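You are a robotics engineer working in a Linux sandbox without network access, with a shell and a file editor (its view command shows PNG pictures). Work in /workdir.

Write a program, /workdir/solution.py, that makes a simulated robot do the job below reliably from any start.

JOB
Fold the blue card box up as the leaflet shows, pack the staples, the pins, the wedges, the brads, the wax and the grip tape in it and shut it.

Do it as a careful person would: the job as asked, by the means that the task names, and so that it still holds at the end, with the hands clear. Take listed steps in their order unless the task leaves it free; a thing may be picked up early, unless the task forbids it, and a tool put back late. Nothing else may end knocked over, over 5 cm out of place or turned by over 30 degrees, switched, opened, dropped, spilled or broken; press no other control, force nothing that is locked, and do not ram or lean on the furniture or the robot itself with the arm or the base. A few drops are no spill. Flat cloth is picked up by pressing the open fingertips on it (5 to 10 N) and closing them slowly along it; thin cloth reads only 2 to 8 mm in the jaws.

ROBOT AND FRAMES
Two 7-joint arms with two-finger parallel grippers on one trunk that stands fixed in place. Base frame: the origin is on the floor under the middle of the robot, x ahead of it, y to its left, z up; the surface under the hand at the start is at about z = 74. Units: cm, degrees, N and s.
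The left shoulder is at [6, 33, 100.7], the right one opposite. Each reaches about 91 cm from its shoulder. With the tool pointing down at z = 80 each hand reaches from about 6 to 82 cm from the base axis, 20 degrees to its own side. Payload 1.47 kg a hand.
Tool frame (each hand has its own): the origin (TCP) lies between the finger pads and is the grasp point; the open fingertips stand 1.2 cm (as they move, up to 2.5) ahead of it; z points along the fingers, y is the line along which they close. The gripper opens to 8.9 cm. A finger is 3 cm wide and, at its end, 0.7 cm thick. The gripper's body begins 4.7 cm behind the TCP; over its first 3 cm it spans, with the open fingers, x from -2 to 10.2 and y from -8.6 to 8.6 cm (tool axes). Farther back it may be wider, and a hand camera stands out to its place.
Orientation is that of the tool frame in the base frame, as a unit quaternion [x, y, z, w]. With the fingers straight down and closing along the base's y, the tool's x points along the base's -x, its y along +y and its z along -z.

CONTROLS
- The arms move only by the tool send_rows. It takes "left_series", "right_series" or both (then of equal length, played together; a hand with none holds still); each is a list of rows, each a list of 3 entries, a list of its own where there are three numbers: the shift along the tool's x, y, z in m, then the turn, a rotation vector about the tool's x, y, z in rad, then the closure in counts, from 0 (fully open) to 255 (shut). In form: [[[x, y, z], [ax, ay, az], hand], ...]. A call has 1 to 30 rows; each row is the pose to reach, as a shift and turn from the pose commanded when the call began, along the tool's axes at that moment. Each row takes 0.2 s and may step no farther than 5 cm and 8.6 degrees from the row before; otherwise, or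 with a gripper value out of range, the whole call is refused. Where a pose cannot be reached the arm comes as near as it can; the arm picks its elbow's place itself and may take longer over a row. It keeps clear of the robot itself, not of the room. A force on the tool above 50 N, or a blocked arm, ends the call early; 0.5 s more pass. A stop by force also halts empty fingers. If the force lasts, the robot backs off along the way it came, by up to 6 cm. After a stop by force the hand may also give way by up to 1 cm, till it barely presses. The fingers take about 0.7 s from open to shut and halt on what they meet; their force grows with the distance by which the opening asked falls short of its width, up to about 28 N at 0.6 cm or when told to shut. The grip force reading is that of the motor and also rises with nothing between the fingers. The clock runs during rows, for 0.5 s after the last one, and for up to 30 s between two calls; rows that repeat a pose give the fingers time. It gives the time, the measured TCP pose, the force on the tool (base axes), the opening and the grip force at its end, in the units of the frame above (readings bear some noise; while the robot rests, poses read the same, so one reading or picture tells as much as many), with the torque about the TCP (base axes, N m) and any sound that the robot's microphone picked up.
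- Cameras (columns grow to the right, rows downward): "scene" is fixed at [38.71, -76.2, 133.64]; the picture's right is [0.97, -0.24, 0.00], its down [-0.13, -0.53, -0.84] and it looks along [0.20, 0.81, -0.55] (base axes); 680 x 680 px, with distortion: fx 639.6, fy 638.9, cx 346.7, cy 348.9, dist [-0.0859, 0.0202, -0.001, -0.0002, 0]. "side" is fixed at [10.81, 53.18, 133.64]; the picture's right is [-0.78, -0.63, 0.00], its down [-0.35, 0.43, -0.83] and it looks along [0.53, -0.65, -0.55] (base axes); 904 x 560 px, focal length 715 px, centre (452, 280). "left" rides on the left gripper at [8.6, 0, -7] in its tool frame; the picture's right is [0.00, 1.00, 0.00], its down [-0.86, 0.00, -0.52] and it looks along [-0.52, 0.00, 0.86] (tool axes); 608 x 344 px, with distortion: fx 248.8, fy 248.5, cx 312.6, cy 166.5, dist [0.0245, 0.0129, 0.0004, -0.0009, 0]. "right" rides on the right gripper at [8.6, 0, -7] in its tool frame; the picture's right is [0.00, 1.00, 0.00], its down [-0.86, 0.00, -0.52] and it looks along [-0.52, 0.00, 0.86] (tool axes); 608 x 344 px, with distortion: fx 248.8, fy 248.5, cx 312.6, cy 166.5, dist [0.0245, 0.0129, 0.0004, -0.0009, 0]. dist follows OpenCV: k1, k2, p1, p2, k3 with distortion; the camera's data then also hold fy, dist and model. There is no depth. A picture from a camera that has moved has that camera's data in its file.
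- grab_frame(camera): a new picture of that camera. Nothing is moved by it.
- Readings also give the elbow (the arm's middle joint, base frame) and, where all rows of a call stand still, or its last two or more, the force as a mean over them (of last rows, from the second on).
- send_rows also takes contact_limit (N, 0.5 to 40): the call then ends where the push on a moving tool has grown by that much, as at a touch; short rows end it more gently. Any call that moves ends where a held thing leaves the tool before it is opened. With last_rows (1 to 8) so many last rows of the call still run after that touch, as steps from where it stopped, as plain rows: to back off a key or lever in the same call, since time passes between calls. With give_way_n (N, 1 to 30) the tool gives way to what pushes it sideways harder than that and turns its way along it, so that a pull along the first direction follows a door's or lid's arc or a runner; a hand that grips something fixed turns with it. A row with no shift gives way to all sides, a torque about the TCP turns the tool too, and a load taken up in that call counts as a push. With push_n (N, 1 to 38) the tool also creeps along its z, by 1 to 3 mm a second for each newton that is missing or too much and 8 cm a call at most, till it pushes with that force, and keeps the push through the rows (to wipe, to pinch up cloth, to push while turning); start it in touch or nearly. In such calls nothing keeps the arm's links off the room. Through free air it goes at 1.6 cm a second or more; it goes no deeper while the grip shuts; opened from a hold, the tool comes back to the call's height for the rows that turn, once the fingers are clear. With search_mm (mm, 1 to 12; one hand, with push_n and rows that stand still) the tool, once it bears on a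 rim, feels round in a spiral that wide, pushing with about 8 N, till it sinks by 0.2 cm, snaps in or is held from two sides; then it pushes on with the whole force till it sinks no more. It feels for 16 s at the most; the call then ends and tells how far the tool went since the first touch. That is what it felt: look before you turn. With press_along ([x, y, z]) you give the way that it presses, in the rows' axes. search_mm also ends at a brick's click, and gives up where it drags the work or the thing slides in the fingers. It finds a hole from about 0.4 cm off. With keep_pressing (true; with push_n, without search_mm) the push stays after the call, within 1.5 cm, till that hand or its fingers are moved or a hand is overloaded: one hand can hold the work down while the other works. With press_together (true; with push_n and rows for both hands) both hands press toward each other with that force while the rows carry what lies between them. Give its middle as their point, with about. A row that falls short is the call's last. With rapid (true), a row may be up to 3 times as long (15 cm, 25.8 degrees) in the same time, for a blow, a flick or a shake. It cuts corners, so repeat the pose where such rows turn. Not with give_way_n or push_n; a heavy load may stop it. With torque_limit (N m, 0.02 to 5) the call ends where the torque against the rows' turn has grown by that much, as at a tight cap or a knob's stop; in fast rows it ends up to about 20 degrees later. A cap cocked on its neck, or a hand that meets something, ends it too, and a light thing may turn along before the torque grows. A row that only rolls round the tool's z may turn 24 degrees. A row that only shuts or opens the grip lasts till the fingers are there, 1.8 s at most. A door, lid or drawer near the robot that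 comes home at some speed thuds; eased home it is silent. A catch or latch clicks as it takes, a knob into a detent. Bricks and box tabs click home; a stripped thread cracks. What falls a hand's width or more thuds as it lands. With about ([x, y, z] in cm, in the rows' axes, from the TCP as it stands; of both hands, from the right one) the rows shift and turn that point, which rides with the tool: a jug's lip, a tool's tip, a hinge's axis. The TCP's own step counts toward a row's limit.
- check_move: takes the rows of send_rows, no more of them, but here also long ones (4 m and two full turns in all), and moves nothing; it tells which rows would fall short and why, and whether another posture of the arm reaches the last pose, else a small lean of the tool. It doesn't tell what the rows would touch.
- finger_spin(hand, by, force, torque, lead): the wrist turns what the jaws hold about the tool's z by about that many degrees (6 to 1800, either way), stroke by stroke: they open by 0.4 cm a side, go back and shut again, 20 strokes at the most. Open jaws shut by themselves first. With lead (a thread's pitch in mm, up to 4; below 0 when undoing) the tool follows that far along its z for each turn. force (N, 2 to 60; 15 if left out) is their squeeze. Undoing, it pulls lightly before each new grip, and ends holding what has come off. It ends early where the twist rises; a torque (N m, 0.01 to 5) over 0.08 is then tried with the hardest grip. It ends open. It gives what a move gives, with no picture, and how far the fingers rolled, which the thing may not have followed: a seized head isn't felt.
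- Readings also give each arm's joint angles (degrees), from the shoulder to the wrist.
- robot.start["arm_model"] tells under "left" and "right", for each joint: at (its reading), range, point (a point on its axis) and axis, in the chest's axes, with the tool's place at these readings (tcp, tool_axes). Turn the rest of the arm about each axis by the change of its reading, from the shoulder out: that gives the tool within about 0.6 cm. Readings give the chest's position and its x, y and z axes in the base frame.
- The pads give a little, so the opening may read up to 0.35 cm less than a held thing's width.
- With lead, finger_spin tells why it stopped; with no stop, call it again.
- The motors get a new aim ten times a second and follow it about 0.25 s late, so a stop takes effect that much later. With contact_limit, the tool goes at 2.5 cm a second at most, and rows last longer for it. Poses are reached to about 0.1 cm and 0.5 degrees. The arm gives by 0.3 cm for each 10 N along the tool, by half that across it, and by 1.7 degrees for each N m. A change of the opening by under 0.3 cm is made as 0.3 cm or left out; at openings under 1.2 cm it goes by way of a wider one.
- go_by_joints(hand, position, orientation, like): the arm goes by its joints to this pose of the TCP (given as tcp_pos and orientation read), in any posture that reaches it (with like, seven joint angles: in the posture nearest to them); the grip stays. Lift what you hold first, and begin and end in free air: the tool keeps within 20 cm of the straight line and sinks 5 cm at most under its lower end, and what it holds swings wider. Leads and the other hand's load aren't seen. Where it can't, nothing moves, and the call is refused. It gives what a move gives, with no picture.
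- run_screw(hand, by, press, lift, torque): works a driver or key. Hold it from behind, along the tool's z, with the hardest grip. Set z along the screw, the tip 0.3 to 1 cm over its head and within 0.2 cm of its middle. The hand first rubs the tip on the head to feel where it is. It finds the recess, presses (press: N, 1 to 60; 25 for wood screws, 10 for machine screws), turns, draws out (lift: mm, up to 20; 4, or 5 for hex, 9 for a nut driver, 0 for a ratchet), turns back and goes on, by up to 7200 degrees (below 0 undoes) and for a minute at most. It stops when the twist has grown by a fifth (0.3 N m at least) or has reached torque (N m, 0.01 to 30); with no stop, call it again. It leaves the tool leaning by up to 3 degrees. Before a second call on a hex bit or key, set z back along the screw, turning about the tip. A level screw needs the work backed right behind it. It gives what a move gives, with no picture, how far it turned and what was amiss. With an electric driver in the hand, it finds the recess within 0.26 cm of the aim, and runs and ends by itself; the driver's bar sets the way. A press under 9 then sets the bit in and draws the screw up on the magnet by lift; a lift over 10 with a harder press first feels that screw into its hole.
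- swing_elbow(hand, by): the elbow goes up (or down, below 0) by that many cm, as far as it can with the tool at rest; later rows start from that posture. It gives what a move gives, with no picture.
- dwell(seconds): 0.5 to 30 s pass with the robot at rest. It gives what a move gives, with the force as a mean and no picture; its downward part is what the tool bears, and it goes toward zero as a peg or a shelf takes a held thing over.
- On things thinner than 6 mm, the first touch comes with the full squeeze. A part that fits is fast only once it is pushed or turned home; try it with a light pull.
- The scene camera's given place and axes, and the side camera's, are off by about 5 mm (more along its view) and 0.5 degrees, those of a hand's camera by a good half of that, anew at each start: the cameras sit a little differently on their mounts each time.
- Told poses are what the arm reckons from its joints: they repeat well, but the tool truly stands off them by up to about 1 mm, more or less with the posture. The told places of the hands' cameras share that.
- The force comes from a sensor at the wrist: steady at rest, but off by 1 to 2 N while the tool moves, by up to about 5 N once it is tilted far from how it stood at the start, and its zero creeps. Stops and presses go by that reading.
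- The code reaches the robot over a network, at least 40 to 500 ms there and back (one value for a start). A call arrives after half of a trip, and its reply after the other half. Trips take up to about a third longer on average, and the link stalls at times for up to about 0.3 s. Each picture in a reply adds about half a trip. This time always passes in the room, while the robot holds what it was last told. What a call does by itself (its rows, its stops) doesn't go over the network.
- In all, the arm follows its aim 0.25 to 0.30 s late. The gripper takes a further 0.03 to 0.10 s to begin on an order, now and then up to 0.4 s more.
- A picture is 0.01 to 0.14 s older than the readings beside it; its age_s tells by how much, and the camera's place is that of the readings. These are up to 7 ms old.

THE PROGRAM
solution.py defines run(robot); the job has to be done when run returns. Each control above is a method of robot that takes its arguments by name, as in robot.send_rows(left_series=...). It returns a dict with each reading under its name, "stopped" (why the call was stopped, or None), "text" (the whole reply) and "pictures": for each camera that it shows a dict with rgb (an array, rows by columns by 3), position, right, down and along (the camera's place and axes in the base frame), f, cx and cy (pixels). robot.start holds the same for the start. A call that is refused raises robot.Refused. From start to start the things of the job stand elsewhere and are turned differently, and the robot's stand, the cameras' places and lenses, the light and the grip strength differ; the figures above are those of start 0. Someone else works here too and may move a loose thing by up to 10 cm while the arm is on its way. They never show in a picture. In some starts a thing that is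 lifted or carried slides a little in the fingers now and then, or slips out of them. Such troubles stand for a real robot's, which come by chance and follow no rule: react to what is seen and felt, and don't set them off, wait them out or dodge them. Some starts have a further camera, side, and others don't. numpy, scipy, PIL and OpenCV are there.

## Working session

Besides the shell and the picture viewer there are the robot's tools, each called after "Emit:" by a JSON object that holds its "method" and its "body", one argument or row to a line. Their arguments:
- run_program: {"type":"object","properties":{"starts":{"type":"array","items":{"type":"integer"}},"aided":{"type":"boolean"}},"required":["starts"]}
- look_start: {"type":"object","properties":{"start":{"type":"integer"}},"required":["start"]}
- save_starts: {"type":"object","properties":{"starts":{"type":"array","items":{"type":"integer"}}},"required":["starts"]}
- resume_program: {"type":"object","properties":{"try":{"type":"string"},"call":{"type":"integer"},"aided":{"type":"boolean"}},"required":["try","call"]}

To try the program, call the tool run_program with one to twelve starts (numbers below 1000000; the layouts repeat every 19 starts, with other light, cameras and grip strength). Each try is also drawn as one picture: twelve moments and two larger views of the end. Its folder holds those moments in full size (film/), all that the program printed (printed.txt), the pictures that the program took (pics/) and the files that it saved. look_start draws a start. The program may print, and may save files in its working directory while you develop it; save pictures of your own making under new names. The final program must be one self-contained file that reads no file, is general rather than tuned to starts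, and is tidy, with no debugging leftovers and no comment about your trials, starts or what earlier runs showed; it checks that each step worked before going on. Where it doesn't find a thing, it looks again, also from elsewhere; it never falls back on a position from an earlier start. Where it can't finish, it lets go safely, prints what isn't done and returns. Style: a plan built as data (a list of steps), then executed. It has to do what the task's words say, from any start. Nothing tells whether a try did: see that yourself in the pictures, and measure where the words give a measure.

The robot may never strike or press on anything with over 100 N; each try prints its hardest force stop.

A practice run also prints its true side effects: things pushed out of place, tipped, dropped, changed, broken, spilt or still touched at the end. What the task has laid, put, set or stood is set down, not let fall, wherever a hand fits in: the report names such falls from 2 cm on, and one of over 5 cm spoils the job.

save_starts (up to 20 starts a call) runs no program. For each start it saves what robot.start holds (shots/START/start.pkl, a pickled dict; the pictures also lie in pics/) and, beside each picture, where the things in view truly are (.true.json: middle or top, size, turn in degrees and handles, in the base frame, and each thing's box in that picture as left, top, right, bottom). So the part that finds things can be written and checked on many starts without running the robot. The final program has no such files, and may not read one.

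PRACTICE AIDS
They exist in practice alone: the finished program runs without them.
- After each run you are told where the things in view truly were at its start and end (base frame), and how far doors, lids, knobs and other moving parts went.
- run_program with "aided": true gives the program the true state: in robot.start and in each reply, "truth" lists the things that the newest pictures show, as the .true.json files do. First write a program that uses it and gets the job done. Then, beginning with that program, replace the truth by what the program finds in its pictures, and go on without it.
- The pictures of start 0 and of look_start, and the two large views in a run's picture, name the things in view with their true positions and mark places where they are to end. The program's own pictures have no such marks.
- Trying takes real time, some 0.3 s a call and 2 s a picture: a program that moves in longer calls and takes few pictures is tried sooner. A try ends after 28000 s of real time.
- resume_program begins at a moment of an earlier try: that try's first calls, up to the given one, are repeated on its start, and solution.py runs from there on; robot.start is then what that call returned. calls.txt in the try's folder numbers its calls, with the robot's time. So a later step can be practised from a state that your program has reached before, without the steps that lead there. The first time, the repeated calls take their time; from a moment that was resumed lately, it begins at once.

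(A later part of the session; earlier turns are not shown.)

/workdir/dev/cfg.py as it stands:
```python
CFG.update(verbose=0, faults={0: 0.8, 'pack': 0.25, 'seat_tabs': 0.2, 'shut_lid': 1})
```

```bash
cd /workdir; cat src/g_pack.py; cat dev/b; cat dev/wrap.py
```

```text
# ---------------------------------------------------------------------------- packing and shutting

# Balls that fill the hand: their middles in the tool's frame and their radii.
HAND_BALLS = np.array([(0, 3.6, 0, 1.7), (0, -3.6, 0, 1.7), (0, 5.6, -3.7, 2), (0, -5.6, -3.7, 2),
                       (0, 0, -8, 5.3), (8.5, 0, -8, 2.8), (-4, 0, -10, 2.8)])
SEARCH = ((-2, 17, 22), (12, 20, 27), (-12, 14, 24), (4, 27, 26))


def in_tray(points):
    return np.all(np.abs(np.asarray(points)[..., :2]) < (6.2, 8.45), -1)


def crowding(job, name, key):
    """How much of the ground under the open fingers at this key is taken up, as far as that is known."""
    under = key.at + np.array([(x, finger * (key.width / 2 + y), -0.4) for finger in (1, -1)
                               for x in (-1.6, -0.8, 0, 0.8, 1.6) for y in (0.2, 0.7, 1.2)]) @ key.turn.T
    taken = np.zeros(len(under), bool)
    if in_tray(key.at):
        taken |= ~in_tray(under)
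        for other in job.packed:
            taken |= np.all(np.abs(under[:, :2] - THINGS[other].slot) < (2.3, THINGS[other].width / 2), 1)
    elif name in job.surroundings:
        view, mask = job.surroundings[name]
        taken |= sample(mask, view.project(job.arms.origin + under @ job.arms.axes.T)) > 0.5
    return taken.mean() + 0.2 * sum(abs(key.turn[:, 1] @ old.turn[:, 1]) > 0.8 and key.width >= old.width
                                    for old in job.blocked[name])


def plan_grasp(job, name, place, present=None):
    """The hand and key that take a thing with most room round them, or else the `present` ones."""
    arms, thing, at = job.arms, THINGS[name], job.arms.local(place.at)
    card = np.vstack([RIMS[panel] @ turn.T + shift for panel, (turn, shift) in panel_frames(job.card.state).items()])
    others = [arms.local(found[0].at) for other, found in job.things.items() if found and other not in (name, *job.packed)]
    yaw = place.yaw - job.card.state['yaw']

    def cost(side, key):
        origin, turn, _ = arms.tool(key)
        balls = origin + HAND_BALLS[:, :3] @ turn.T
        room = min((np.linalg.norm(balls[:, None] - card, axis=2) - HAND_BALLS[:, 3:]).min(),
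                   *(np.linalg.norm(arms.local(balls[:2]) - other, axis=1).min() - 3.5 for other in others), 1.5)
        roll = abs(arms.wrist_roll(side, key))
        awkward = (0.5 * max(0, balls[5, 0] - 66) + 0.005 * roll + 2 * max(0, roll - 158)
                   + 20 * max(0, 1.5 - arms.spare_reach(side, key)) + 10 * max(0, -side * at[1]))
        kept = bool(present) and side == present[0] and np.trace(key.turn.T @ present[1].turn) > 2.95
        return awkward - 4 * room + 25 * crowding(job, name, key) - 0.8 * key.width - 1.5 * kept

    if thing.patch == 'white':
        turns = [(yaw + half + off, 0.5 * abs(off)) for half in (0, 180) for off in (0, -8, 8, -16, 16)]
    else:
        turns = [(angle, 0) for angle in range(0, 360, 15)]
    choices = [(side, Key([*at[:2], 0.9 + 0.3 * in_tray(at)], rot(Z, angle) @ FAR, thing.width + play), askew)
               for side in NAME for angle, askew in turns for play in (2.4, 1.2, 0.6)]
    return min(choices, key=lambda choice: cost(*choice[:2]) + choice[2])[:2]


def lane(key, side, start, end):
    """The keys by which a hand gets from over a thing to beside the tray, clear of the lid, at these heights."""
    u, v, _ = key.at
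    if in_tray(key.at):
        return [raised(key, max(start, 7.2)), raised(key, max(end, 7.2))]
    if u < -12:
        return [raised(key, start), key._replace(at=[max(u, -16), np.clip(v, -17, 17), end])]
    side = math.copysign(1, v) if abs(v) > 8 else side
    inward = np.max(HAND_BALLS[:, 3] - side * HAND_BALLS[:, :3] @ key.turn[1])
    out = side * max(abs(v), 10.5 + inward if u > 4 else 0)
    return [key._replace(at=at) for at in ([u, v, start], [u, out, start], [min(u, 2), out, start], [min(u, 2), 17 * side, end])]


def hover_over(job, name, place):
    """Follows a sighting up from close by.  Returns the hand and its grasp, or None if nothing is there."""
    arms = job.arms
    s, key = plan_grasp(job, name, place)
    arms.travel({-s: watching(-s, 21)})
    way = lane(key, s, 10, 16)[::-1]
    arms.unwind(s, way[0])
    arms.travel({s: way})
    low = 5.6 if in_tray(key.at) else 4
    for w in (9, low, low, low):
        if arms.move({s: raised(key, w)}, step=2, rest=3, contact_limit=8):
            raise Failed(f'something is in the way to the {name}')
        view = job.view(NAME[s])
        near = [found for found in sightings(view, 0.3 * in_tray(key.at))[name] if found.doubt < 1.1 and np.linalg.norm(found.at - place.at) < 12]
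        if not near:
            break
        place = min(near, key=lambda found: found.doubt)
        job.things[name] = [place]
        if w == 9:
            job.surroundings[name] = view, clutter(view)
        hand, better = plan_grasp(job, name, place, (s, key))
        shift = np.linalg.norm(np.subtract(better.at, key.at))
        if hand != s or shift > 3 or np.trace(better.turn.T @ key.turn) < 2.5:
            break
        key = better
        if w == low and shift < 0.7:
            return s, key
    arms.travel({s: lane(arms.key(s), s, 10, 16)})
    return None


def find(job, name):
    """Hovers over a thing, looking for it from several places if it is not where it was seen."""
    for post in (None, *SEARCH):
        if post:
            u, v, w = post
            job.arms.travel({side: watching(side, 18) for side in NAME})
            job.arms.travel({side: Key([u, v * side, w], lean(FAR, du=-31)) for side in NAME}, rest=2)
            job.note_things([job.view(camera) for camera in NAME.values()])
        for _ in range(2):
            grasp = job.things[name] and hover_over(job, name, job.things[name].pop(0))
            if grasp:
                return grasp
    raise Failed(f'the {name} cannot be found')


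def pack(job, name):
    """Takes a thing by its sides and sets it down in its slot on the box's floor."""
    arms, thing = job.arms, THINGS[name]
    s, key = find(job, name)
    if in_tray(key.at) and len(job.blocked[name]) > 1:
        # It has dropped into the box, where the fingers find no room to take it again.
        job.packed.append(name)
        return job.lift_off(s)
    arms.move({s: raised(key, arms.key(s).at[2])}, rest=1)
    if arms.move({s: key}, step=0.5, rest=1, contact_limit=5):
        job.blocked[name].append(key)
        raise Failed(f'the fingers do not get round the {name}')
    if abs(arms.grip(s, thing.width - 0.7) - thing.width) > 0.3:
        arms.grip(s, key.width)
        job.blocked[name].append(key)
        raise Failed(f'the {name} is not in the fingers')
    arms.load, key = {s: thing.width}, key._replace(width=thing.width - 0.7)
    way = lane(key, s, 4.2, 4.2)
    way.append(raised(way[-1], 7.2))
    over = Key([*thing.slot, 7.2], FAR, key.width)
    job.way_back = [way[0], key]
    arms.move({s: way}, step=2.5)
    job.way_back = [*reversed(way), key]
    arms.move({s: [way[-1]._replace(turn=FAR), over]}, step=2.5, rest=3)
    view = job.glance()[0 if s == LEFT else 1]
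    offsets = [arms.local(found.at) - over.at for found in sightings(view, 6.3)[name]]
    off = min((offset[0] for offset in offsets if abs(offset[1]) < 1), key=abs, default=0)
    down = over._replace(at=[thing.slot[0] - np.clip(off, -1.2, 1.2), thing.slot[1], 3.6])
    arms.move({s: [raised(down, 7.2), down]}, step=1.5, rest=2, contact_limit=5)
    arms.move({s: raised(down, 0.6)}, step=0.3, rest=1, contact_limit=3)
    if arms.tip(s)[2] > 3.3:
        raise Failed(f'the {name} does not get down into the box')
    arms.load = {}
    arms.grip(s, thing.width + 0.5)
    arms.move({s: raised(arms.key(s), 4.5)}, step=1.5)
    arms.move({s: raised(arms.key(s), 9)._replace(width=7)}, step=2, rest=3)
    lying = [found for found in sightings(job.view(NAME[s]), 0.3)[name] if np.linalg.norm(arms.local(found.at)[:2] - thing.slot) < 1.5]
    arms.travel({s: raised(arms.key(s), 14)})
    if not lying:
        job.things[name] = []
        raise Failed(f'the {name} is not seen in its place')
    job.packed.append(name)


def on_lid(angle, up, behind):
    """A point behind the lid while that leans forward by `angle` from the upright back wall."""
    c, s = cos_sin(angle)
    return 6.9 - up * s + behind * c, 4.95 + up * c + behind * s


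def shut_lid(job):
    """One hand brings the lid over; the other backs the front wall, then guides the tuck in behind it."""
    arms, state = job.arms, job.card.state
    rest = min(state['back wall'], 80)

    def lifter(s, angle, back=0.0, v=4):
        share = (90 - angle) / (90 - rest)
        at = behind_lid(angle, 12.75, v * s, 0) + [0.15 + back + 0.3 * share, 0, -1.2]
        return Key(at, lean(FAR, du=-10 * share, dv=35 * s), 0, 0, -1.5)

    s = max(NAME, key=lambda side: arms.spare_reach(side, lifter(side, rest, 2)))

    def pusher(angle, up, force=2, slant=0):
        share = max(0, 1 - angle / 35)
        u, w = on_lid(angle, up, 0.15 - force / 20)
        return Key([u, 4 * s * share, w], lean(FAR, du=slant, dv=35 * s * share), 0, 0, -1.5)

    def fence(u, w, slant=8):
        return Key([u, 0, w], lean(NEAR, du=-slant), 5, 0, -1.5)

    arms.unwind(s, lifter(s, rest)._replace(at=[8, 15 * s, 17]))
    arms.unwind(-s, fence(-11, 14, 30))
    arms.travel({s: lifter(s, rest, 2, 15), -s: fence(-9.5, 4, 30)}, rest=2)
    job.glance()
    arms.move({s: lifter(s, rest, 2)}, step=1.5)
    arms.move({-s: fence(-7.1, 4, 30)}, step=0.5)
    arms.move({s: [lifter(s, angle) for angle in np.linspace(rest, 90, 11)]}, rest=1)
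    arms.move({s: [pusher(angle, 11.4 - angle / 35) for angle in range(0, 36, 5)]}, rest=1)
    arms.move({s: [pusher(42, 8, 2.5), pusher(48, 5.5, 4, 10), pusher(55, 5, 4, 10), pusher(60, 5, 4, 10)]}, step=0.5, rest=1)
    arms.move({-s: [fence(-10, 4, 30), fence(-10, 7.5)]})
    arms.move({-s: [fence(-7.5, 7.3), fence(-6.5, 6.5), fence(-5.6, 6.1)]}, step=0.3, rest=1)
    arms.move({s: [pusher(angle, 5, 7, 10) for angle in (62, 64, 66, 68)],
               -s: [fence(-5.6, w) for w in (5.95, 5.8, 5.65, 5.5)]}, rest=2)
    arms.move({s: [pusher(angle, 5, 8, 10) for angle in (71, 74, 77)]}, step=0.2, rest=3)
    arms.move({-s: [fence(-7, 5.7), fence(-11, 6.5)]}, step=0.5)
    arms.move({s: [pusher(angle, 5, 6, 90 - angle) for angle in (80, 84, 88, 90)]}, step=0.2, rest=2)
    arms.travel({-s: [fence(-12, 12), watching(-s, 19, -6)]})
    arms.move({s: [Key([3, 0, 7], FAR), Key([-4, 0, 7], FAR), Key([-4, 0, 5.9], FAR)]}, rest=3)
    arms.move({s: Key([-4, 0, 5.0], FAR)}, step=0.3)
    job.robot.dwell(seconds=10)
    press_wall_top(job, s)


# ---------------------------------------------------------------------------- the plan

# `folds` gives for creases the angle at which the step should leave them, and the least and most that will do.
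# `locks` names the creases that stay square from then on.
Step = namedtuple('Step', 'title action details folds locks', defaults=((), {}, ()))
TRIES = 5

PLAN = [
    Step('find the blank', find_blank),
    *(Step(f'fold the {NAME[s]} side up', fold_side, (s,), {f'{NAME[s]} side': (84, 75, 100)}) for s in NAME),
    *(Step(f'fold the {NAME[s]} front ear in', fold_ear, (s, -1), {f'{NAME[s]} front ear': (88, 79, 121)}) for s in NAME),
    Step('fold the front wall up', fold_front_wall, (), {'front wall': (42, 33, 70), 'wall top': (10, -20, 90), 'inner wall': (15, -20, 121)}),
    Step('fold the inner wall in', fold_inner_wall, (), {'front wall': (90, 78, 102), 'wall top': (90, 0, 180), 'inner wall': (90, 0, 180)},
         ('left side', 'right side', 'left front ear', 'right front ear', 'front wall', 'wall top', 'inner wall')),
    Step('press the tabs home', seat_tabs),
    *(Step(f'fold the {NAME[s]} back ear in', fold_ear, (s, 1), {f'{NAME[s]} back ear': (90, 80, 121)}) for s in NAME),
    Step('fold the back wall up', fold_back_wall, (), {'back wall': (82, 70, 100), 'lid': (8, -10, 25)}),
    *(Step(f'fold the {NAME[s]} wing in', fold_wing, (s,), {f'{NAME[s]} wing': (91, 65, 180)}) for s in NAME),
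    Step('fold the tuck in', fold_tuck, (), {'back wall': (46, 25, 75), 'lid': (0, -15, 25), 'tuck': (54, 46, 100)}),
    Step('turn the box back', turn_back),
    Step('press the tabs home again', seat_tabs),
    *(Step(f'pack the {name}', pack, (name,)) for name in THINGS),
    Step('shut the lid', shut_lid, (), {'back wall': (88, 83, 96), 'lid': (90, 84, 99), 'tuck': (90, 70, 121)}),
]


def likely_angles(folds):
    return {crease: likely for crease, (likely, _, _) in folds.items()}


def perform(job, step):
    """Does a step and checks it by looking."""
    step.action(job, *step.details)
    job.look(likely_angles(step.folds))
    job.check(step.folds)


def recover(job, step):
    """Frees the hands and looks at the box anew.  Tells whether the step's folds are made after all."""
    job.let_go()
    if step.action is find_blank:
        return False
    try:
        job.note_things(job.look(likely_angles(step.folds)))
        job.check(step.folds)
    except (Failed, job.robot.Refused):
        return False
    return bool(step.folds) and step.action not in (fold_wing, shut_lid)


def succeeds(job, step):
    for _ in range(TRIES):
        try:
            perform(job, step)
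            return True
        except (Failed, job.robot.Refused) as trouble:
            print(f'Trouble in "{step.title}": {trouble}')
        if recover(job, step):
            return True
    return False


def run(robot):
    job = Job(robot)
    for number, step in enumerate(PLAN):
        if not succeeds(job, step):
            print('Not done:', '; '.join(step.title for step in PLAN[number:]))
            return
        job.card.lock(step.locks)
    print('The box is folded, packed and shut.')
#!/bin/bash
# usage: dev/b "verbose=1, stop=5"   (dev build)   |   dev/b final
cd /workdir
if [ "$1" = final ]; then cat src/[a-z]_*.py > solution.py; else echo "CFG.update($1)" > dev/cfg.py; cat src/[a-z]_*.py dev/wrap.py > solution.py; fi
python3 -m py_compile solution.py


# ============================ DEV WRAPPER (not in the final program)
import pickle, glob, time as _time, os, sys, traceback
CFG = dict(verbose=0, pics=1, stop=99, resume=None)
exec(open('/workdir/dev/cfg.py').read())
np.set_printoptions(precision=2, suppress=True, linewidth=200)
import builtins
_log = open('log.txt', 'w')
def print(*a, **k):
    text = ' '.join(map(str, a)); _log.write(text + '\n'); _log.flush()
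    if ('INJECTED' in text or text.startswith('   at call')) and CFG.get('faults'): return
    if text.startswith('    #') and CFG['verbose'] < 2: return
    if CFG['verbose'] or not (text.startswith('  [') or 'BOX MOVED' in text or 'heard' in text and 'click' in text): builtins.print(text)
class Proxy:
    def __init__(s, robot):
        s.r, s.start, s.Refused, s.n, s.t, s.truth, s.heard = robot, robot.start, robot.Refused, 0, 0, {}, []
        s.note(robot.start)
    def note(s, rep):
        s.t = rep.get('time', s.t)
        for t in rep.get('truth', []) or []: s.truth[t['name'].replace('blue card box ', '').replace('lid wing','wing').replace('lid front flap','tuck').replace('lid flap','tuck')] = (s.n, t)
        for t in rep.get('truth', []) or []:
            if 'card box' not in t['name'] and 'centre' in t:
                old = s.__dict__.setdefault('was', {}).get(t['name']); c = np.array(t['centre']); s.was[t['name']] = (s.n, c)
                if old and np.linalg.norm(old[1] - c) > .6 and c[2] < 75.1 and old[1][2] < 75.1: print(f"   {t['name']} moved in calls {old[0]}..{s.n} by", c - old[1])
        b = s.truth.get('blue card box')
        if b and b[0] == s.n:
            b = np.array([*b[1]['centre'], b[1]['yaw'] / 5])
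            if 'box' in s.__dict__ and np.abs(b - s.box).max() > CFG.get('moved', 1.2): print(f'   BOX MOVED [{s.n}] t={s.t}', (b - s.box) * [1, 1, 1, 5])
            s.box = b
        if rep.get('heard'): print(f'   heard[{s.n}]', rep['heard'])
        if rep.get('stopped') and CFG['verbose'] and ('left the tool' not in rep['stopped'] or CFG['verbose'] > 1): print(f'   stop[{s.n}]', rep['stopped'][:150])
        for k in rep:
            if 'out of reach' in k and rep[k] != 'row 1': print(f'   reach[{s.n}]', k, rep[k], rep['left_joint angles'], rep['right_joint angles'])
    def __getattr__(s, name):
        def call(**k):
            s.n += 1
            rep = getattr(s.r, name)(**k); s.note(rep); return rep
        return call
NV = [0]
def overlay(card, v):
    im = np.ascontiguousarray(v.rgb[:, :, ::-1].astype(np.uint8)); fr = panel_frames(card.state)
    for o in outlines(fr, v): cv2.polylines(im, [np.round(np.clip(o,-3000,3000) * 8).astype(np.int32)], True, (0, 255, 255), 1, cv2.LINE_AA, 3)
    if v.camera == 'scene':
        c = v.project(np.array([card.state['x'] + 3, card.state['y'], TABLE + 6]))
        x, y = int(np.clip(c[0] - 152, 0, 680 - 304)), int(np.clip(c[1] - 100, 0, 680 - 172))
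        im = cv2.resize(im[y:y + 172, x:x + 304], (608, 344))
    return im
def keep(job, views, tag):
    if not CFG['pics']: return
    NV[0] += 1
    pickle.dump((dict(job.card.state), dict(job.card.mounts), [(v.camera, {**v.picture, 'rgb': cv2.imencode('.png', np.asarray(v.picture['rgb'], np.uint8))[1]}) for v in views],
                 {k: t for k, (n, t) in job.robot.truth.items() if n > job.robot.n - 3}, tag), open(f'p{NV[0]:03d}.pkl', 'wb'))
    ims = [overlay(job.card, v) for v in views]
    while len(ims) < 3: ims.insert(0, 0 * ims[0])
    im = np.hstack(ims); cv2.putText(im, f'{NV[0]} {tag}', (5, 20), 0, 0.7, (0, 0, 255), 2)
    cv2.imwrite(f'v{NV[0]:03d}.jpg', im)
SH = lambda n: ''.join(w[0] for w in n.split()) if ' ' in n else n
def report(job):
    st, T, n = job.card.state, job.robot.truth, job.robot.n
    out = ''
    b = T.get('blue card box')
    if b and b[0] > n - 4:
        b = b[1]; out += f" err({st['x']-b['centre'][0]:.1f},{st['y']-b['centre'][1]:.1f},{(st['yaw']-b['yaw']-90+180)%360-180:.0f})"
    out += f" at({st['x']:.0f},{st['y']:.0f},{st['yaw']:.0f})"
    for c in CREASES:
        t = T.get(c); t = t[1]['now'] if t and t[0] > n - 4 else None
        if (st[c] > 3 and st[c] != 90) or (t is not None and abs(t - st[c]) > 4): out += f" {SH(c)}={st[c]:.0f}" + (f"/{t:.0f}" if t is not None else '')
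    return out
_views, _fit, _look, _glance, _move, _pinch, _grip = Job.views, Card.fit, Job.look, Job.glance, Arms.move, Job.pinch, Arms.grip
LAST = {}
_unwind = Arms.unwind
def unwind(arms, side, key):
    _unwind(arms, side, key)
    if CFG['verbose'] > 1: print('    unwind', NAME[side], arms.read(side, 'joint angles').round())
Arms.unwind = unwind
def views(job, sides=NAME): LAST['v'] = _views(job, sides); return LAST['v']
def fit(card, *a, **k): LAST['q'] = _fit(card, *a, **k); LAST['s'] = dict(card.state); return LAST['q']
def look(job, *a, **k):
    try: return _look(job, *a, **k)
    finally:
        keep(job, LAST['v'], 'look ' + LAST['step']); print(f"{'  ' if LAST['q'] > .62 else ' ?'}[{job.robot.n} t={job.robot.t:.0f} v{NV[0]}] {LAST['step']}: q={LAST['q']:.2f}" + report(job))
def glance(job, *a, **k):
    bad = True
    try: r = _glance(job, *a, **k); bad = False; return r
    finally:
        if bad or CFG['verbose']:
            keep(job, LAST['v'], 'glance ' + LAST['step'])
            print(f"   glance v{NV[0]} q={LAST['q']:.2f} d=", np.array([LAST['s'][n] - job.card.state[n] for n in ('x', 'y', 'yaw')]))
def move(arms, goals, *a, **k):
    r = _move(arms, goals, *a, **k)
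    if 1:
        fr = sys._getframe(1)
        while fr.f_code.co_name in ('travel', 'shift', 'grip', 'move', 'press'): fr = fr.f_back
        print(f'    #{arms.robot.n} {fr.f_code.co_name}:{fr.f_lineno}', *(f"{NAME[s][0]} {arms.tip(s)} d{arms.tip(s)-arms.key(s).at} F{arms.force(s).round(0)} w{arms.width(s):.2f} g{float(arms.read(s,'finger_force')):.0f}" for s in NAME))
    if CFG.get('trace'):
        fr = sys._getframe(1)
        while fr.f_code.co_name in ('travel', 'shift', 'grip', 'move', 'push', 'press'): fr = fr.f_back
        if fr.f_code.co_name in CFG['trace']:
            ims = []; n0 = arms.robot.n
            for cam in CFG.get('cams', ['scene']):
                if cam in NAME: cam = NAME[cam]
                v = View(arms.robot.r.grab_frame(camera=cam)['pictures'][cam], cam) if 0 else None
                rep = arms.robot.grab_frame(camera=cam); v = View(rep['pictures'][cam], cam); im = v.rgb[:, :, ::-1].astype(np.uint8)
                if cam in ('scene', 'side'):
                    c = v.project(arms.origin + arms.axes @ CFG.get('focus', [-7, 0, 4])); x, y = int(np.clip(c[0] - 100, 0, im.shape[1] - 200)), int(np.clip(c[1] - 86, 0, im.shape[0] - 172))
                    im = cv2.resize(im[y:y + 172, x:x + 200], (400, 344), interpolation=cv2.INTER_CUBIC)
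                ims.append(im)
            NT[0] += 1; im = np.hstack(ims); cv2.putText(im, f'{NT[0]}', (5, 20), 0, 0.7, (0, 0, 255), 2); cv2.imwrite(f't{NT[0]:03d}.jpg', im)
            T = arms.robot.truth
            print(f'      t{NT[0]}', *(f"{SH(c)}={T[c][1]['now']:.0f}" for c in CREASES if c in T and T[c][0] > n0 and c in CFG.get('show', CREASES)), 'box', arms.local(np.array(T['blue card box'][1]['centre'])).round(1), T['blue card box'][1].get('tilt'))
    return r
NT = [0]
Job.views, Card.fit, Job.look, Job.glance, Arms.move = views, fit, look, glance, move
import random
_play = Arms.play
FAULT = {}
COUNTS_ = dict(fold_side=23, fold_ear=10, fold_front_wall=24, fold_inner_wall=23, seat_tabs=8, fold_back_wall=12, fold_wing=10, fold_tuck=12, turn_back=5, pack=14, shut_lid=18)
def play(arms, paths, limits):
    if FAULT.get('in') is not None:
        FAULT['in'] -= 1
        if FAULT['in'] < 0:
            FAULT['in'] = None
            n = len(next(iter(paths.values()))); k = RNG.randrange(n) + 1
            _play(arms, {s: p[:k] for s, p in paths.items()}, limits)
            fr = sys._getframe(1)
            while fr.f_code.co_name not in COUNTS_ and fr.f_code.co_name != 'raise_lid' and fr.f_back: fr = fr.f_back
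            raise Failed(f'INJECTED {fr.f_code.co_name}:{fr.f_lineno} {k}/{n} [{arms.robot.n}]')
    return _play(arms, paths, limits)
Arms.play = play
_check_look = Job.look
def look2(job, *a, **k):
    FAULT['in'] = None
    return _check_look(job, *a, **k)
Job.look = look2
RNG = random.Random()
_perform = perform
def perform(job, step):
    i = PLAN.index(step); LAST['step'] = step.title.replace('fold the ', '')
    if i >= CFG['stop']: raise SystemExit
    if i and LAST.get('saved') != i:
        LAST['saved'] = i
        d = {k: v for k, v in job.__dict__.items() if k not in ('robot', 'arms', 'card', 'way_back', 'surroundings')}; d['blocked'] = {n: [] for n in THINGS}
        a = {k: v for k, v in job.arms.__dict__.items() if k != 'robot'}; a['reply'] = {k: v for k, v in a['reply'].items() if k != 'pictures'}
        d['things'] = {n: [tuple(s) for s in v] for n, v in d['things'].items()}
        pickle.dump((i, d, a, job.card.__dict__), open(f'st{job.robot.n}.pkl', 'wb'))
    LAST['n', i] = LAST.get(('n', i), 0) + 1
    if LAST['n', i] > CFG.get('tries', 9): raise SystemExit
    FAULT['in'] = None
    if CFG.get('faults') and LAST['n', i] == 1 and step.action.__name__ in COUNTS_ and RNG.random() < CFG['faults'].get(step.action.__name__, CFG['faults'][0]):
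        FAULT['in'] = RNG.randrange(2, COUNTS_[step.action.__name__])
    try: _perform(job, step)
    except Failed: print(f'   at call {job.robot.n}, step from {max(int(f[2:-4]) for f in glob.glob("st*.pkl") + ["st0.pkl"])}, v{NV[0]}:', '>'.join(f'{f.name}:{f.lineno}' for f in traceback.extract_tb(sys.exc_info()[2])[2:])); raise
_run, _Job = run, Job
def run(robot):
    global Job, PLAN
    RNG.seed(str(robot.start['left_tcp_pos']) + str(robot.start['pictures']['scene']['position'] if 'scene' in robot.start.get('pictures', {}) else '') + str(CFG.get('seed')))
    p = Proxy(robot); t0 = _time.time()
    if CFG['resume'] and robot.start.get('time', 1) > 0:
        name, call = CFG['resume']
        i, d, a, c = pickle.load(open(glob.glob(f'/workdir/runs/{name}*/st{call}.pkl')[0], 'rb'))
        p.start = pickle.load(open('/workdir/shots/0/start.pkl', 'rb')); p.n = call
        job = _Job(p); d['things'] = {n: [Sighting(*s) for s in v] for n, v in d['things'].items()}
        job.__dict__.update(d); job.arms.__dict__.update(a); job.card.__dict__.update(c)
        Job = lambda r: job
        if 'blocked' not in d: i += (i >= 7) + (i >= 14)
        if CFG.get('step'): i = CFG['step']
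        if 'first_yaw' not in d: job.first_yaw = c['state']['yaw'] - d['turned']
        if CFG.get('at'):
            p.n = CFG['at']; job.arms.reply = robot.start; job.arms.aim = {s: (*job.arms.pose(s), job.arms.width(s)) for s in NAME}; LAST['step'] = 'relook'
            print(*(f'{NAME[s]} {job.arms.tip(s)} F{job.arms.force(s)} w{job.arms.width(s)}' for s in NAME)); job.let_go(); job.look(likely_angles(PLAN[i].folds))
        full = list(PLAN); PLAN[:i] = [Step(f'skip{k}', lambda job: None) for k in range(i)]
        inner = globals()['perform']
        globals()['perform'] = lambda job, step: None if step.title.startswith('skip') else inner(job, step)
    try: _run(p)
    except SystemExit: pass
    except Exception: traceback.print_exc(file=sys.stdout)
    print('end:', *(f"{SH(c)}={p.truth[c][1]['now']:.0f}" for c in ('back wall', 'lid', 'tuck', 'wall top') if c in p.truth))
    print(f'calls {p.n} sim {p.t:.0f} real {_time.time()-t0:.0f}')
```

```bash
cd /workdir; dev/b "verbose=0"
```

```text
(no output)
```

Emit:
{"method": "run_program", "body": {
  "starts": [72,43,36,53,56,49],
  "aided": true
}}

```text
start 72: the program ran to its end; ended at 1262 s after 558 calls; force stops 0; side effects: none; picture: runs/069_start72/film.png
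truly, at the start (base frame, cm): blue card box middle [40.5, -7.7, 74.1], turned -67.0 degrees; staples middle [43.8, 12.5, 74.9], turned 149.0 degrees; blue card box inside top [40.6, -7.6, 74.3], turned -67.0 degrees; pins middle [30.2, -37.8, 74.9], turned -112.0 degrees; wedges middle [54.2, 16.8, 74.9], turned -71.0 degrees; brads middle [59.8, -25.0, 74.9], turned 114.0 degrees; wax middle [41.3, -29.6, 74.9], turned -53.0 degrees; grip tape middle [32.5, 16.5, 74.9], turned -76.0 degrees; blue card box left back ear middle [44.7, 6.1, 74.1], turned to 0.0 degrees (shut 90.0, open 0.0); blue card box left lid wing middle [53.6, 8.7, 74.1], turned to 0.0 degrees (shut 90.0, open 0.0); blue card box left side middle [36.2, 2.5, 74.1], turned to 0.0 degrees (shut 90.0, open 0.0); blue card box back wall middle [49.1, -4.1, 74.1], turned to -0.0 degrees (shut 90.0, open 0.0); blue card box lid middle [57.2, -0.7, 74.1], turned to -0.0 degrees (shut 90.0, open 0.0); blue card box right front ear middle [36.0, -21.5, 74.1], turned to -0.0 degrees (shut 90.0, open 0.0); blue card box right side middle [44.7, -17.9, 74.1], turned to 0.0 degrees (shut 90.0, open 0.0); blue card box left front ear middle [27.4, -1.2, 74.1], turned to -0.0 degrees (shut 90.0, open 0.0)
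truly, at the end (base frame, cm): blue card box middle [42.0, -7.8, 74.1], turned -68.0 degrees; staples middle [43.0, -1.4, 75.2], turned -159.0 degrees; blue card box inside top [42.1, -7.8, 74.3], turned -68.0 degrees; pins middle [46.8, -11.5, 75.2], turned -158.0 degrees; wedges middle [37.9, -3.4, 75.2], turned -159.0 degrees; brads middle [42.0, -13.5, 75.2], turned -158.0 degrees; wax middle [44.9, -6.5, 75.2], turned -37.0 degrees; grip tape middle [40.0, -8.4, 75.2], turned -16.0 degrees; blue card box right lid wing middle [45.4, -15.3, 77.1], turned to 90.5 degrees (shut 90.0, open 0.0); blue card box right side middle [45.2, -15.9, 76.6], turned to 89.3 degrees (shut 90.0, open 0.0); blue card box left lid wing middle [39.2, 0.0, 77.1], turned to 87.7 degrees (shut 90.0, open 0.0); blue card box left side middle [38.7, 0.2, 76.6], turned to 89.2 degrees (shut 90.0, open 0.0); blue card box right back ear middle [50.3, -10.9, 76.6], turned to 89.4 degrees (shut 90.0, open 0.0); blue card box left back ear middle [45.8, 0.2, 76.6], turned to 89.4 degrees (shut 90.0, open 0.0); blue card box lid middle [42.6, -7.6, 78.9], turned to 92.7 degrees (shut 90.0, open 0.0); blue card box right front ear middle [38.0, -15.7, 76.6], turned to 89.6 degrees (shut 90.0, open 0.0)
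truly, parts that move: blue card box left back ear turns from 90 (shut) to 0 (open) degrees: 0 at the start, -17.2 to 161.3 on the way, 89.4 at the end; blue card box left lid wing turns from 90 (shut) to 0 (open) degrees: 0 at the start, 0 to 158.6 on the way, 87.7 at the end; blue card box left side turns from 90 (shut) to 0 (open) degrees: 0 at the start, 0 to 142.2 on the way, 89.2 at the end; blue card box back wall turns from 90 (shut) to 0 (open) degrees: -0 at the start, -0.3 to 90.5 on the way, 89.8 at the end; blue card box lid turns from 90 (shut) to 0 (open) degrees: -0 at the start, -0.2 to 92.7 on the way, 92.7 at the end; blue card box right front ear turns from 90 (shut) to 0 (open) degrees: -0 at the start, -14.8 to 153.8 on the way, 89.6 at the end; blue card box right side turns from 90 (shut) to 0 (open) degrees: 0 at the start, 0 to 141.5 on the way, 89.3 at the end; blue card box left front ear turns from 90 (shut) to 0 (open) degrees: -0 at the start, -17.2 to 154.7 on the way, 90 at the end
The box is folded, packed and shut.
end: bw=90 lid=93 tuck=86 wt=84
calls 558 sim 1260 real 1313

start 43: the program ran to its end; ended at 1019 s after 547 calls; force stops 0; side effects: none; picture: runs/069_start43/film.png
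truly, at the start (base frame, cm): blue card box middle [47.3, -11.2, 74.1], turned -78.0 degrees; staples middle [62.1, 14.7, 74.9], turned 72.0 degrees; blue card box inside top [47.5, -11.1, 74.3], turned -78.0 degrees; pins middle [44.1, -28.5, 74.9], turned 21.0 degrees; wedges middle [39.4, 14.3, 74.9], turned 79.0 degrees; brads middle [62.8, -35.1, 74.9], turned -73.0 degrees; wax middle [65.6, -25.6, 74.9], turned -53.0 degrees; grip tape middle [31.9, 6.7, 74.9], turned -55.0 degrees; blue card box right side middle [49.6, -22.0, 74.1], turned to 0.0 degrees (shut 90.0, open 0.0); blue card box right front ear middle [40.3, -23.9, 74.1], turned to -0.0 degrees (shut 90.0, open 0.0); blue card box right back ear middle [58.6, -20.1, 74.1], turned to 0.0 degrees (shut 90.0, open 0.0); stop collar middle [50.5, -43.0, 74.6], turned -90.0 degrees; leather grip middle [42.5, -43.0, 74.9], turned -90.0 degrees; cap nut middle [59.0, -42.5, 75.0], turned -90.0 degrees; blue card box front wall middle [38.2, -13.1, 74.1], turned to -0.0 degrees (shut 90.0, open 0.0); blue card box wall top middle [35.5, -13.6, 74.1], turned to -0.0 degrees (shut 90.0, open 0.0)
truly, at the end (base frame, cm): blue card box middle [47.0, -11.8, 74.1], turned -80.0 degrees; staples middle [49.2, -6.1, 75.2], turned 10.0 degrees; blue card box inside top [47.2, -11.7, 74.3], turned -80.0 degrees; pins middle [51.1, -16.5, 75.2], turned 10.0 degrees; wedges middle [44.0, -7.0, 75.2], turned -170.0 degrees; brads middle [45.7, -17.7, 75.2], turned 10.0 degrees; wax middle [50.7, -11.2, 75.2], turned 53.0 degrees; grip tape middle [44.8, -12.3, 75.2], turned 5.0 degrees; blue card box left lid wing middle [46.0, -3.5, 77.1], turned to 88.2 degrees (shut 90.0, open 0.0); blue card box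 right lid wing middle [48.9, -19.8, 77.1], turned to 88.8 degrees (shut 90.0, open 0.0); blue card box left side middle [45.5, -3.2, 76.6], turned to 89.3 degrees (shut 90.0, open 0.0); blue card box right side middle [48.6, -20.3, 76.6], turned to 89.3 degrees (shut 90.0, open 0.0); blue card box left back ear middle [52.5, -4.7, 76.6], turned to 89.4 degrees (shut 90.0, open 0.0); blue card box right back ear middle [54.6, -16.5, 76.6], turned to 89.4 degrees (shut 90.0, open 0.0); blue card box lid middle [47.7, -11.6, 78.9], turned to 93.1 degrees (shut 90.0, open 0.0); blue card box left front ear middle [39.5, -7.3, 76.6], turned to 89.6 degrees (shut 90.0, open 0.0)
truly, parts that move: blue card box right side turns from 90 (shut) to 0 (open) degrees: 0 at the start, 0 to 140 on the way, 89.3 at the end; blue card box right front ear turns from 90 (shut) to 0 (open) degrees: -0 at the start, -11.4 to 152.8 on the way, 89.6 at the end; blue card box right back ear turns from 90 (shut) to 0 (open) degrees: 0 at the start, -11.4 to 159.6 on the way, 89.4 at the end; blue card box front wall turns from 90 (shut) to 0 (open) degrees: -0 at the start, -0.2 to 92.3 on the way, 89.5 at the end; blue card box wall top turns from 90 (shut) to 0 (open) degrees: -0 at the start, -0 to 86.1 on the way, 84.6 at the end; blue card box inner wall turns from 90 (shut) to 0 (open) degrees: 0 at the start, 0 to 122.9 on the way, 95.9 at the end; blue card box back wall turns from 90 (shut) to 0 (open) degrees: -0 at the start, -0.5 to 90.5 on the way, 89.1 at the end; blue card box left side turns from 90 (shut) to 0 (open) degrees: 0 at the start, 0 to 139.2 on the way, 89.3 at the end
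The box is folded, packed and shut.
end: bw=89 lid=93 tuck=85 wt=85
calls 547 sim 1019 real 1091

start 36: the program ran to its end; ended at 1365 s after 586 calls; force stops 0; side effects: none; picture: runs/069_start36/film.png
truly, at the start (base frame, cm): blue card box middle [43.6, 0.2, 74.1], turned -88.0 degrees; staples middle [39.2, 21.8, 74.9], turned -104.0 degrees; blue card box inside top [43.8, 0.2, 74.3], turned -88.0 degrees; pins middle [71.4, -16.6, 74.9], turned -67.0 degrees; wedges middle [31.6, 24.2, 74.9], turned -45.0 degrees; brads middle [56.2, -18.8, 74.9], turned 31.0 degrees; wax middle [47.7, -22.3, 74.9], turned -1.0 degrees; grip tape middle [46.8, 25.9, 74.9], turned -151.0 degrees; blue card box right side middle [44.0, -10.9, 74.1], turned to 0.0 degrees (shut 90.0, open 0.0); leather grip middle [42.5, -33.0, 74.9], turned -90.0 degrees; blue card box right front ear middle [34.5, -11.2, 74.1], turned to -0.0 degrees (shut 90.0, open 0.0); blue card box right back ear middle [53.2, -10.6, 74.1], turned to 0.0 degrees (shut 90.0, open 0.0); stop collar middle [50.5, -33.0, 74.6], turned -90.0 degrees; blue card box left side middle [43.3, 11.3, 74.1], turned to 0.0 degrees (shut 90.0, open 0.0); blue card box left back ear middle [52.5, 11.5, 74.1], turned to 0.0 degrees (shut 90.0, open 0.0); brass ferrule middle [43.5, -39.5, 74.4], turned -90.0 degrees
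truly, at the end (base frame, cm): blue card box middle [44.3, 1.0, 74.1], turned -91.0 degrees; staples middle [47.6, 6.3, 75.2], turned -2.0 degrees; blue card box inside top [44.4, 1.0, 74.3], turned -91.0 degrees; wedges middle [42.3, 6.6, 75.2], turned -2.0 degrees; brads middle [42.1, -4.2, 75.2], turned -1.0 degrees; grip tape middle [41.9, 1.2, 75.2], turned -137.0 degrees; blue card box left lid wing middle [44.9, 9.2, 77.1], turned to 90.1 degrees (shut 90.0, open 0.0); blue card box right lid wing middle [44.5, -7.1, 77.1], turned to 92.2 degrees (shut 90.0, open 0.0); blue card box left side middle [44.4, 9.7, 76.6], turned to 89.3 degrees (shut 90.0, open 0.0); blue card box right side middle [44.1, -7.6, 76.6], turned to 89.3 degrees (shut 90.0, open 0.0); blue card box left back ear middle [51.0, 6.9, 76.6], turned to 89.4 degrees (shut 90.0, open 0.0); blue card box right back ear middle [50.7, -5.1, 76.6], turned to 89.4 degrees (shut 90.0, open 0.0); blue card box lid middle [45.0, 1.0, 78.9], turned to 93.0 degrees (shut 90.0, open 0.0); blue card box left front ear middle [37.8, 6.9, 76.6], turned to 89.6 degrees (shut 90.0, open 0.0); blue card box right front ear middle [37.6, -4.6, 76.6], turned to 89.6 degrees (shut 90.0, open 0.0); blue card box back wall middle [51.3, 0.9, 76.6], turned to 87.7 degrees (shut 90.0, open 0.0)
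truly, parts that move: blue card box right side turns from 90 (shut) to 0 (open) degrees: 0 at the start, 0 to 138.9 on the way, 89.3 at the end; blue card box right front ear turns from 90 (shut) to 0 (open) degrees: -0 at the start, -9.2 to 154.3 on the way, 89.6 at the end; blue card box right back ear turns from 90 (shut) to 0 (open) degrees: 0 at the start, -9.2 to 159.2 on the way, 89.4 at the end; blue card box left side turns from 90 (shut) to 0 (open) degrees: 0 at the start, 0 to 141.1 on the way, 89.3 at the end; blue card box left back ear turns from 90 (shut) to 0 (open) degrees: 0 at the start, -13.7 to 160.8 on the way, 89.4 at the end; blue card box left front ear turns from 90 (shut) to 0 (open) degrees: -0 at the start, -13.7 to 154.1 on the way, 89.6 at the end; blue card box back wall turns from 90 (shut) to 0 (open) degrees: -0 at the start, -0 to 90.5 on the way, 87.7 at the end; blue card box left lid wing turns from 90 (shut) to 0 (open) degrees: 0 at the start, 0 to 162.5 on the way, 90.1 at the end
   staples moved in calls 352..353 by [-3.7 -7.2  0. ]
The box is folded, packed and shut.
end: bw=88 lid=93 tuck=85 wt=86
calls 586 sim 1363 real 1314

start 53: the program ran to its end; ended at 1238 s after 550 calls; force stops 0; side effects: none; picture: runs/069_start53/film.png
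truly, at the start (base frame, cm): blue card box middle [40.5, -7.7, 74.1], turned -67.0 degrees; staples middle [43.8, 12.5, 74.9], turned 149.0 degrees; blue card box inside top [40.6, -7.6, 74.3], turned -67.0 degrees; wedges middle [54.2, 16.8, 74.9], turned -71.0 degrees; brads middle [59.8, -25.0, 74.9], turned 114.0 degrees; wax middle [41.3, -29.6, 74.9], turned -53.0 degrees; grip tape middle [32.5, 16.5, 74.9], turned -76.0 degrees; cap nut middle [54.0, -42.5, 75.0], turned -90.0 degrees; stop collar middle [45.5, -43.0, 74.6], turned -90.0 degrees; rubber buffer middle [53.5, -49.5, 74.5], turned -90.0 degrees; blue card box left back ear middle [44.7, 6.1, 74.1], turned to 0.0 degrees (shut 90.0, open 0.0); blue card box left lid wing middle [53.6, 8.7, 74.1], turned to 0.0 degrees (shut 90.0, open 0.0); brass ferrule middle [38.5, -49.5, 74.4], turned -90.0 degrees; blue card box left side middle [36.2, 2.5, 74.1], turned to 0.0 degrees (shut 90.0, open 0.0); blue card box back wall middle [49.1, -4.1, 74.1], turned to -0.0 degrees (shut 90.0, open 0.0); blue card box lid middle [57.2, -0.7, 74.1], turned to -0.0 degrees (shut 90.0, open 0.0)
truly, at the end (base frame, cm): blue card box middle [42.2, -7.7, 74.1], turned -67.0 degrees; staples middle [43.2, -1.3, 75.2], turned -157.0 degrees; wedges middle [38.1, -3.6, 75.2], turned -158.0 degrees; brads middle [42.5, -13.3, 75.2], turned -157.0 degrees; grip tape middle [40.1, -8.5, 75.2], turned -16.0 degrees; blue card box right lid wing middle [45.8, -15.0, 77.1], turned to 91.5 degrees (shut 90.0, open 0.0); blue card box right side middle [45.6, -15.7, 76.6], turned to 89.3 degrees (shut 90.0, open 0.0); blue card box left lid wing middle [39.3, 0.0, 77.1], turned to 91.3 degrees (shut 90.0, open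 0.0); blue card box left side middle [38.8, 0.3, 76.6], turned to 89.3 degrees (shut 90.0, open 0.0); blue card box right back ear middle [50.6, -10.6, 76.6], turned to 89.4 degrees (shut 90.0, open 0.0); blue card box left back ear middle [45.9, 0.4, 76.6], turned to 89.4 degrees (shut 90.0, open 0.0); blue card box lid middle [42.8, -7.4, 78.9], turned to 92.8 degrees (shut 90.0, open 0.0); blue card box right front ear middle [38.4, -15.6, 76.6], turned to 89.6 degrees (shut 90.0, open 0.0); blue card box left front ear middle [33.9, -5.0, 76.6], turned to 89.6 degrees (shut 90.0, open 0.0); blue card box back wall middle [48.6, -4.9, 76.6], turned to 87.9 degrees (shut 90.0, open 0.0); blue card box wall top middle [36.1, -10.3, 79.0], turned to 85.4 degrees (shut 90.0, open 0.0)
truly, parts that move: blue card box left back ear turns from 90 (shut) to 0 (open) degrees: 0 at the start, -13.6 to 157.7 on the way, 89.4 at the end; blue card box left lid wing turns from 90 (shut) to 0 (open) degrees: 0 at the start, 0 to 162 on the way, 91.3 at the end; blue card box left side turns from 90 (shut) to 0 (open) degrees: 0 at the start, 0 to 141.1 on the way, 89.3 at the end; blue card box back wall turns from 90 (shut) to 0 (open) degrees: -0 at the start, -0.2 to 90.5 on the way, 87.9 at the end; blue card box lid turns from 90 (shut) to 0 (open) degrees: -0 at the start, -0.3 to 92.8 on the way, 92.8 at the end; blue card box right side turns from 90 (shut) to 0 (open) degrees: 0 at the start, 0 to 139.4 on the way, 89.3 at the end; blue card box right front ear turns from 90 (shut) to 0 (open) degrees: -0 at the start, -10.1 to 153.8 on the way, 89.6 at the end; blue card box right back ear turns from 90 (shut) to 0 (open) degrees: 0 at the start, -10.1 to 158 on the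 way, 89.4 at the end
The box is folded, packed and shut.
end: bw=88 lid=93 tuck=86 wt=85
calls 550 sim 1236 real 1286

start 56: the program ran to its end; ended at 1016 s after 552 calls; force stops 0; side effects: none; picture: runs/069_start56/film.png
truly, at the start (base frame, cm): blue card box middle [35.9, 5.8, 74.1], turned -81.0 degrees; staples middle [65.2, 27.6, 74.9], turned -96.0 degrees; blue card box inside top [36.1, 5.9, 74.3], turned -81.0 degrees; pins middle [24.7, -12.1, 74.9], turned 166.0 degrees; wedges middle [45.4, 32.0, 74.9], turned 91.0 degrees; brads middle [38.1, -12.4, 74.9], turned 160.0 degrees; wax middle [51.5, -9.4, 74.9], turned -179.0 degrees; grip tape middle [25.8, 34.4, 74.9], turned 151.0 degrees; blue card box right side middle [37.7, -5.1, 74.1], turned to 0.0 degrees (shut 90.0, open 0.0); blue card box right back ear middle [46.8, -3.5, 74.1], turned to 0.0 degrees (shut 90.0, open 0.0); blue card box right front ear middle [28.3, -6.6, 74.1], turned to -0.0 degrees (shut 90.0, open 0.0); blue card box back wall middle [45.1, 7.4, 74.1], turned to -0.0 degrees (shut 90.0, open 0.0); blue card box left back ear middle [43.2, 18.2, 74.1], turned to 0.0 degrees (shut 90.0, open 0.0); blue card box front wall middle [26.7, 4.3, 74.1], turned to -0.0 degrees (shut 90.0, open 0.0); blue card box left lid wing middle [52.4, 18.7, 74.1], turned to 0.0 degrees (shut 90.0, open 0.0); blue card box wall top middle [24.0, 3.8, 74.1], turned to -0.0 degrees (shut 90.0, open 0.0)
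truly, at the end (base frame, cm): blue card box middle [37.0, 5.4, 74.1], turned -81.0 degrees; staples middle [39.4, 11.1, 75.2], turned -171.0 degrees; blue card box inside top [37.2, 5.4, 74.3], turned -81.0 degrees; pins middle [41.2, 0.7, 75.2], turned -171.0 degrees; wedges middle [34.1, 10.5, 75.2], turned -171.0 degrees; brads middle [35.9, -0.2, 75.2], turned -170.0 degrees; wax middle [40.6, 6.0, 75.2], turned 151.0 degrees; blue card box right lid wing middle [38.8, -2.6, 77.0], turned to 89.7 degrees (shut 90.0, open 0.0); blue card box left lid wing middle [36.1, 13.5, 77.0], turned to 90.1 degrees (shut 90.0, open 0.0); blue card box right side middle [38.5, -3.2, 76.6], turned to 89.3 degrees (shut 90.0, open 0.0); blue card box left side middle [35.6, 14.0, 76.6], turned to 89.3 degrees (shut 90.0, open 0.0); blue card box right back ear middle [44.5, 0.6, 76.6], turned to 89.4 degrees (shut 90.0, open 0.0); blue card box left back ear middle [42.6, 12.4, 76.6], turned to 89.4 degrees (shut 90.0, open 0.0); blue card box lid middle [37.7, 5.5, 78.8], turned to 92.7 degrees (shut 90.0, open 0.0); blue card box right front ear middle [31.5, -1.4, 76.6], turned to 89.6 degrees (shut 90.0, open 0.0); blue card box left front ear middle [29.6, 10.0, 76.6], turned to 89.6 degrees (shut 90.0, open 0.0)
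truly, parts that move: blue card box right side turns from 90 (shut) to 0 (open) degrees: 0 at the start, 0 to 139.5 on the way, 89.3 at the end; blue card box right back ear turns from 90 (shut) to 0 (open) degrees: 0 at the start, -10.3 to 158.8 on the way, 89.4 at the end; blue card box right front ear turns from 90 (shut) to 0 (open) degrees: -0 at the start, -10.3 to 151.9 on the way, 89.6 at the end; blue card box back wall turns from 90 (shut) to 0 (open) degrees: -0 at the start, -0.1 to 90.5 on the way, 88.2 at the end; blue card box left back ear turns from 90 (shut) to 0 (open) degrees: 0 at the start, -11.4 to 160.3 on the way, 89.4 at the end; blue card box front wall turns from 90 (shut) to 0 (open) degrees: -0 at the start, -0.2 to 91.6 on the way, 89.5 at the end; blue card box left lid wing turns from 90 (shut) to 0 (open) degrees: 0 at the start, 0 to 164.9 on the way, 90.1 at the end; blue card box wall top turns from 90 (shut) to 0 (open) degrees: -0 at the start, -0 to 86.7 on the way, 85.2 at the end
   brads moved in calls 53..54 by [-5.3 -4.1  0. ]
   at call 85, step from 51, v3: check:665
Trouble in "fold the right side up": the right side is at 110 degrees
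The box is folded, packed and shut.
end: bw=88 lid=93 tuck=86 wt=85
calls 552 sim 1015 real 1081

start 49: the program ran to its end; ended at 1474 s after 726 calls; force stops 0; side effects: none; picture: runs/069_start49/film.png
truly, at the start (base frame, cm): blue card box middle [42.3, 1.9, 74.1], turned -58.0 degrees; staples middle [41.0, 20.7, 74.9], turned -61.0 degrees; blue card box inside top [42.5, 2.0, 74.3], turned -58.0 degrees; pins middle [35.8, -26.4, 74.9], turned 158.0 degrees; wedges middle [58.1, 27.9, 74.9], turned 24.0 degrees; brads middle [37.0, -17.5, 74.9], turned 70.0 degrees; wax middle [57.2, -18.7, 74.9], turned -22.0 degrees; grip tape middle [40.1, 29.5, 74.9], turned -24.0 degrees; blue card box left back ear middle [44.2, 16.2, 74.1], turned to 0.0 degrees (shut 90.0, open 0.0); blue card box left side middle [36.4, 11.3, 74.1], turned to 0.0 degrees (shut 90.0, open 0.0); blue card box left lid wing middle [52.5, 20.2, 74.1], turned to 0.0 degrees (shut 90.0, open 0.0); blue card box back wall middle [50.2, 6.9, 74.1], turned to -0.0 degrees (shut 90.0, open 0.0); blue card box right front ear middle [40.3, -12.5, 74.1], turned to -0.0 degrees (shut 90.0, open 0.0); blue card box lid middle [57.6, 11.6, 74.1], turned to -0.0 degrees (shut 90.0, open 0.0); blue card box left front ear middle [28.4, 6.2, 74.1], turned to -0.0 degrees (shut 90.0, open 0.0); blue card box wall top middle [32.2, -4.6, 74.1], turned to -0.0 degrees (shut 90.0, open 0.0)
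truly, at the end (base frame, cm): blue card box middle [43.9, 2.9, 74.1], turned -57.0 degrees; staples middle [43.8, 9.5, 75.2], turned 32.0 degrees; blue card box inside top [44.1, 3.0, 74.3], turned -57.0 degrees; pins middle [49.6, 0.3, 75.2], turned -147.0 degrees; wedges middle [39.4, 6.6, 75.2], turned 32.0 degrees; brads middle [45.2, -2.6, 75.2], turned 33.0 degrees; wax middle [46.8, 5.0, 75.2], turned -7.0 degrees; grip tape middle [42.1, 1.9, 75.2], turned 96.0 degrees; blue card box right lid wing middle [48.6, -3.6, 77.1], turned to 98.0 degrees (shut 90.0, open 0.0); blue card box right side middle [48.6, -4.4, 76.6], turned to 89.2 degrees (shut 90.0, open 0.0); blue card box left lid wing middle [39.9, 9.9, 77.1], turned to 93.2 degrees (shut 90.0, open 0.0); blue card box left side middle [39.3, 10.2, 76.6], turned to 89.2 degrees (shut 90.0, open 0.0); blue card box right back ear middle [52.7, 1.4, 76.6], turned to 89.4 degrees (shut 90.0, open 0.0); blue card box left back ear middle [46.3, 11.5, 76.6], turned to 89.4 degrees (shut 90.0, open 0.0); blue card box lid middle [44.5, 3.3, 78.9], turned to 92.3 degrees (shut 90.0, open 0.0); blue card box right front ear middle [41.5, -5.5, 76.6], turned to 89.6 degrees (shut 90.0, open 0.0)
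truly, parts that move: blue card box left back ear turns from 90 (shut) to 0 (open) degrees: 0 at the start, -12.9 to 159.6 on the way, 89.4 at the end; blue card box left side turns from 90 (shut) to 0 (open) degrees: 0 at the start, 0 to 140.7 on the way, 89.2 at the end; blue card box left lid wing turns from 90 (shut) to 0 (open) degrees: 0 at the start, 0 to 166.5 on the way, 93.2 at the end; blue card box back wall turns from 90 (shut) to 0 (open) degrees: -0 at the start, -0 to 90.5 on the way, 88.1 at the end; blue card box right front ear turns from 90 (shut) to 0 (open) degrees: -0 at the start, -10.9 to 152.2 on the way, 89.6 at the end; blue card box lid turns from 90 (shut) to 0 (open) degrees: -0 at the start, -0.2 to 92.4 on the way, 92.3 at the end; blue card box left front ear turns from 90 (shut) to 0 (open) degrees: -0 at the start, -12.9 to 154.2 on the way, 89.6 at the end; blue card box wall top turns from 90 (shut) to 0 (open) degrees: -0 at the start, -0 to 84.2 on the way, 84.2 at the end
   at call 315, step from 293, v13: check:665
Trouble in "fold the right wing in": the right wing is at 32 degrees
 ?[365 t=777 v15] right wing in: q=0.17 err(0.8,0.4,0) at(44,3,7) bw=41/82 lid=0/7 lbe=87/89 lw=93/93 rbe=87/89 rw=97/96
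   at call 365, step from 293, v15: look2:1516>look:1462>look:659
Trouble in "fold the right wing in": the box cannot be made out
 ?[414 t=876 v17] right wing in: q=0.15 err(0.8,0.3,0) at(44,3,8) bw=44/82 lid=0/7 lbe=87/89 lw=93/93 rbe=87/89 rw=101/98
   at call 414, step from 293, v17: look2:1516>look:1462>look:659
Trouble in "fold the right wing in": the box cannot be made out
The box is folded, packed and shut.
end: bw=88 lid=92 tuck=86 wt=84
calls 726 sim 1473 real 1600
```

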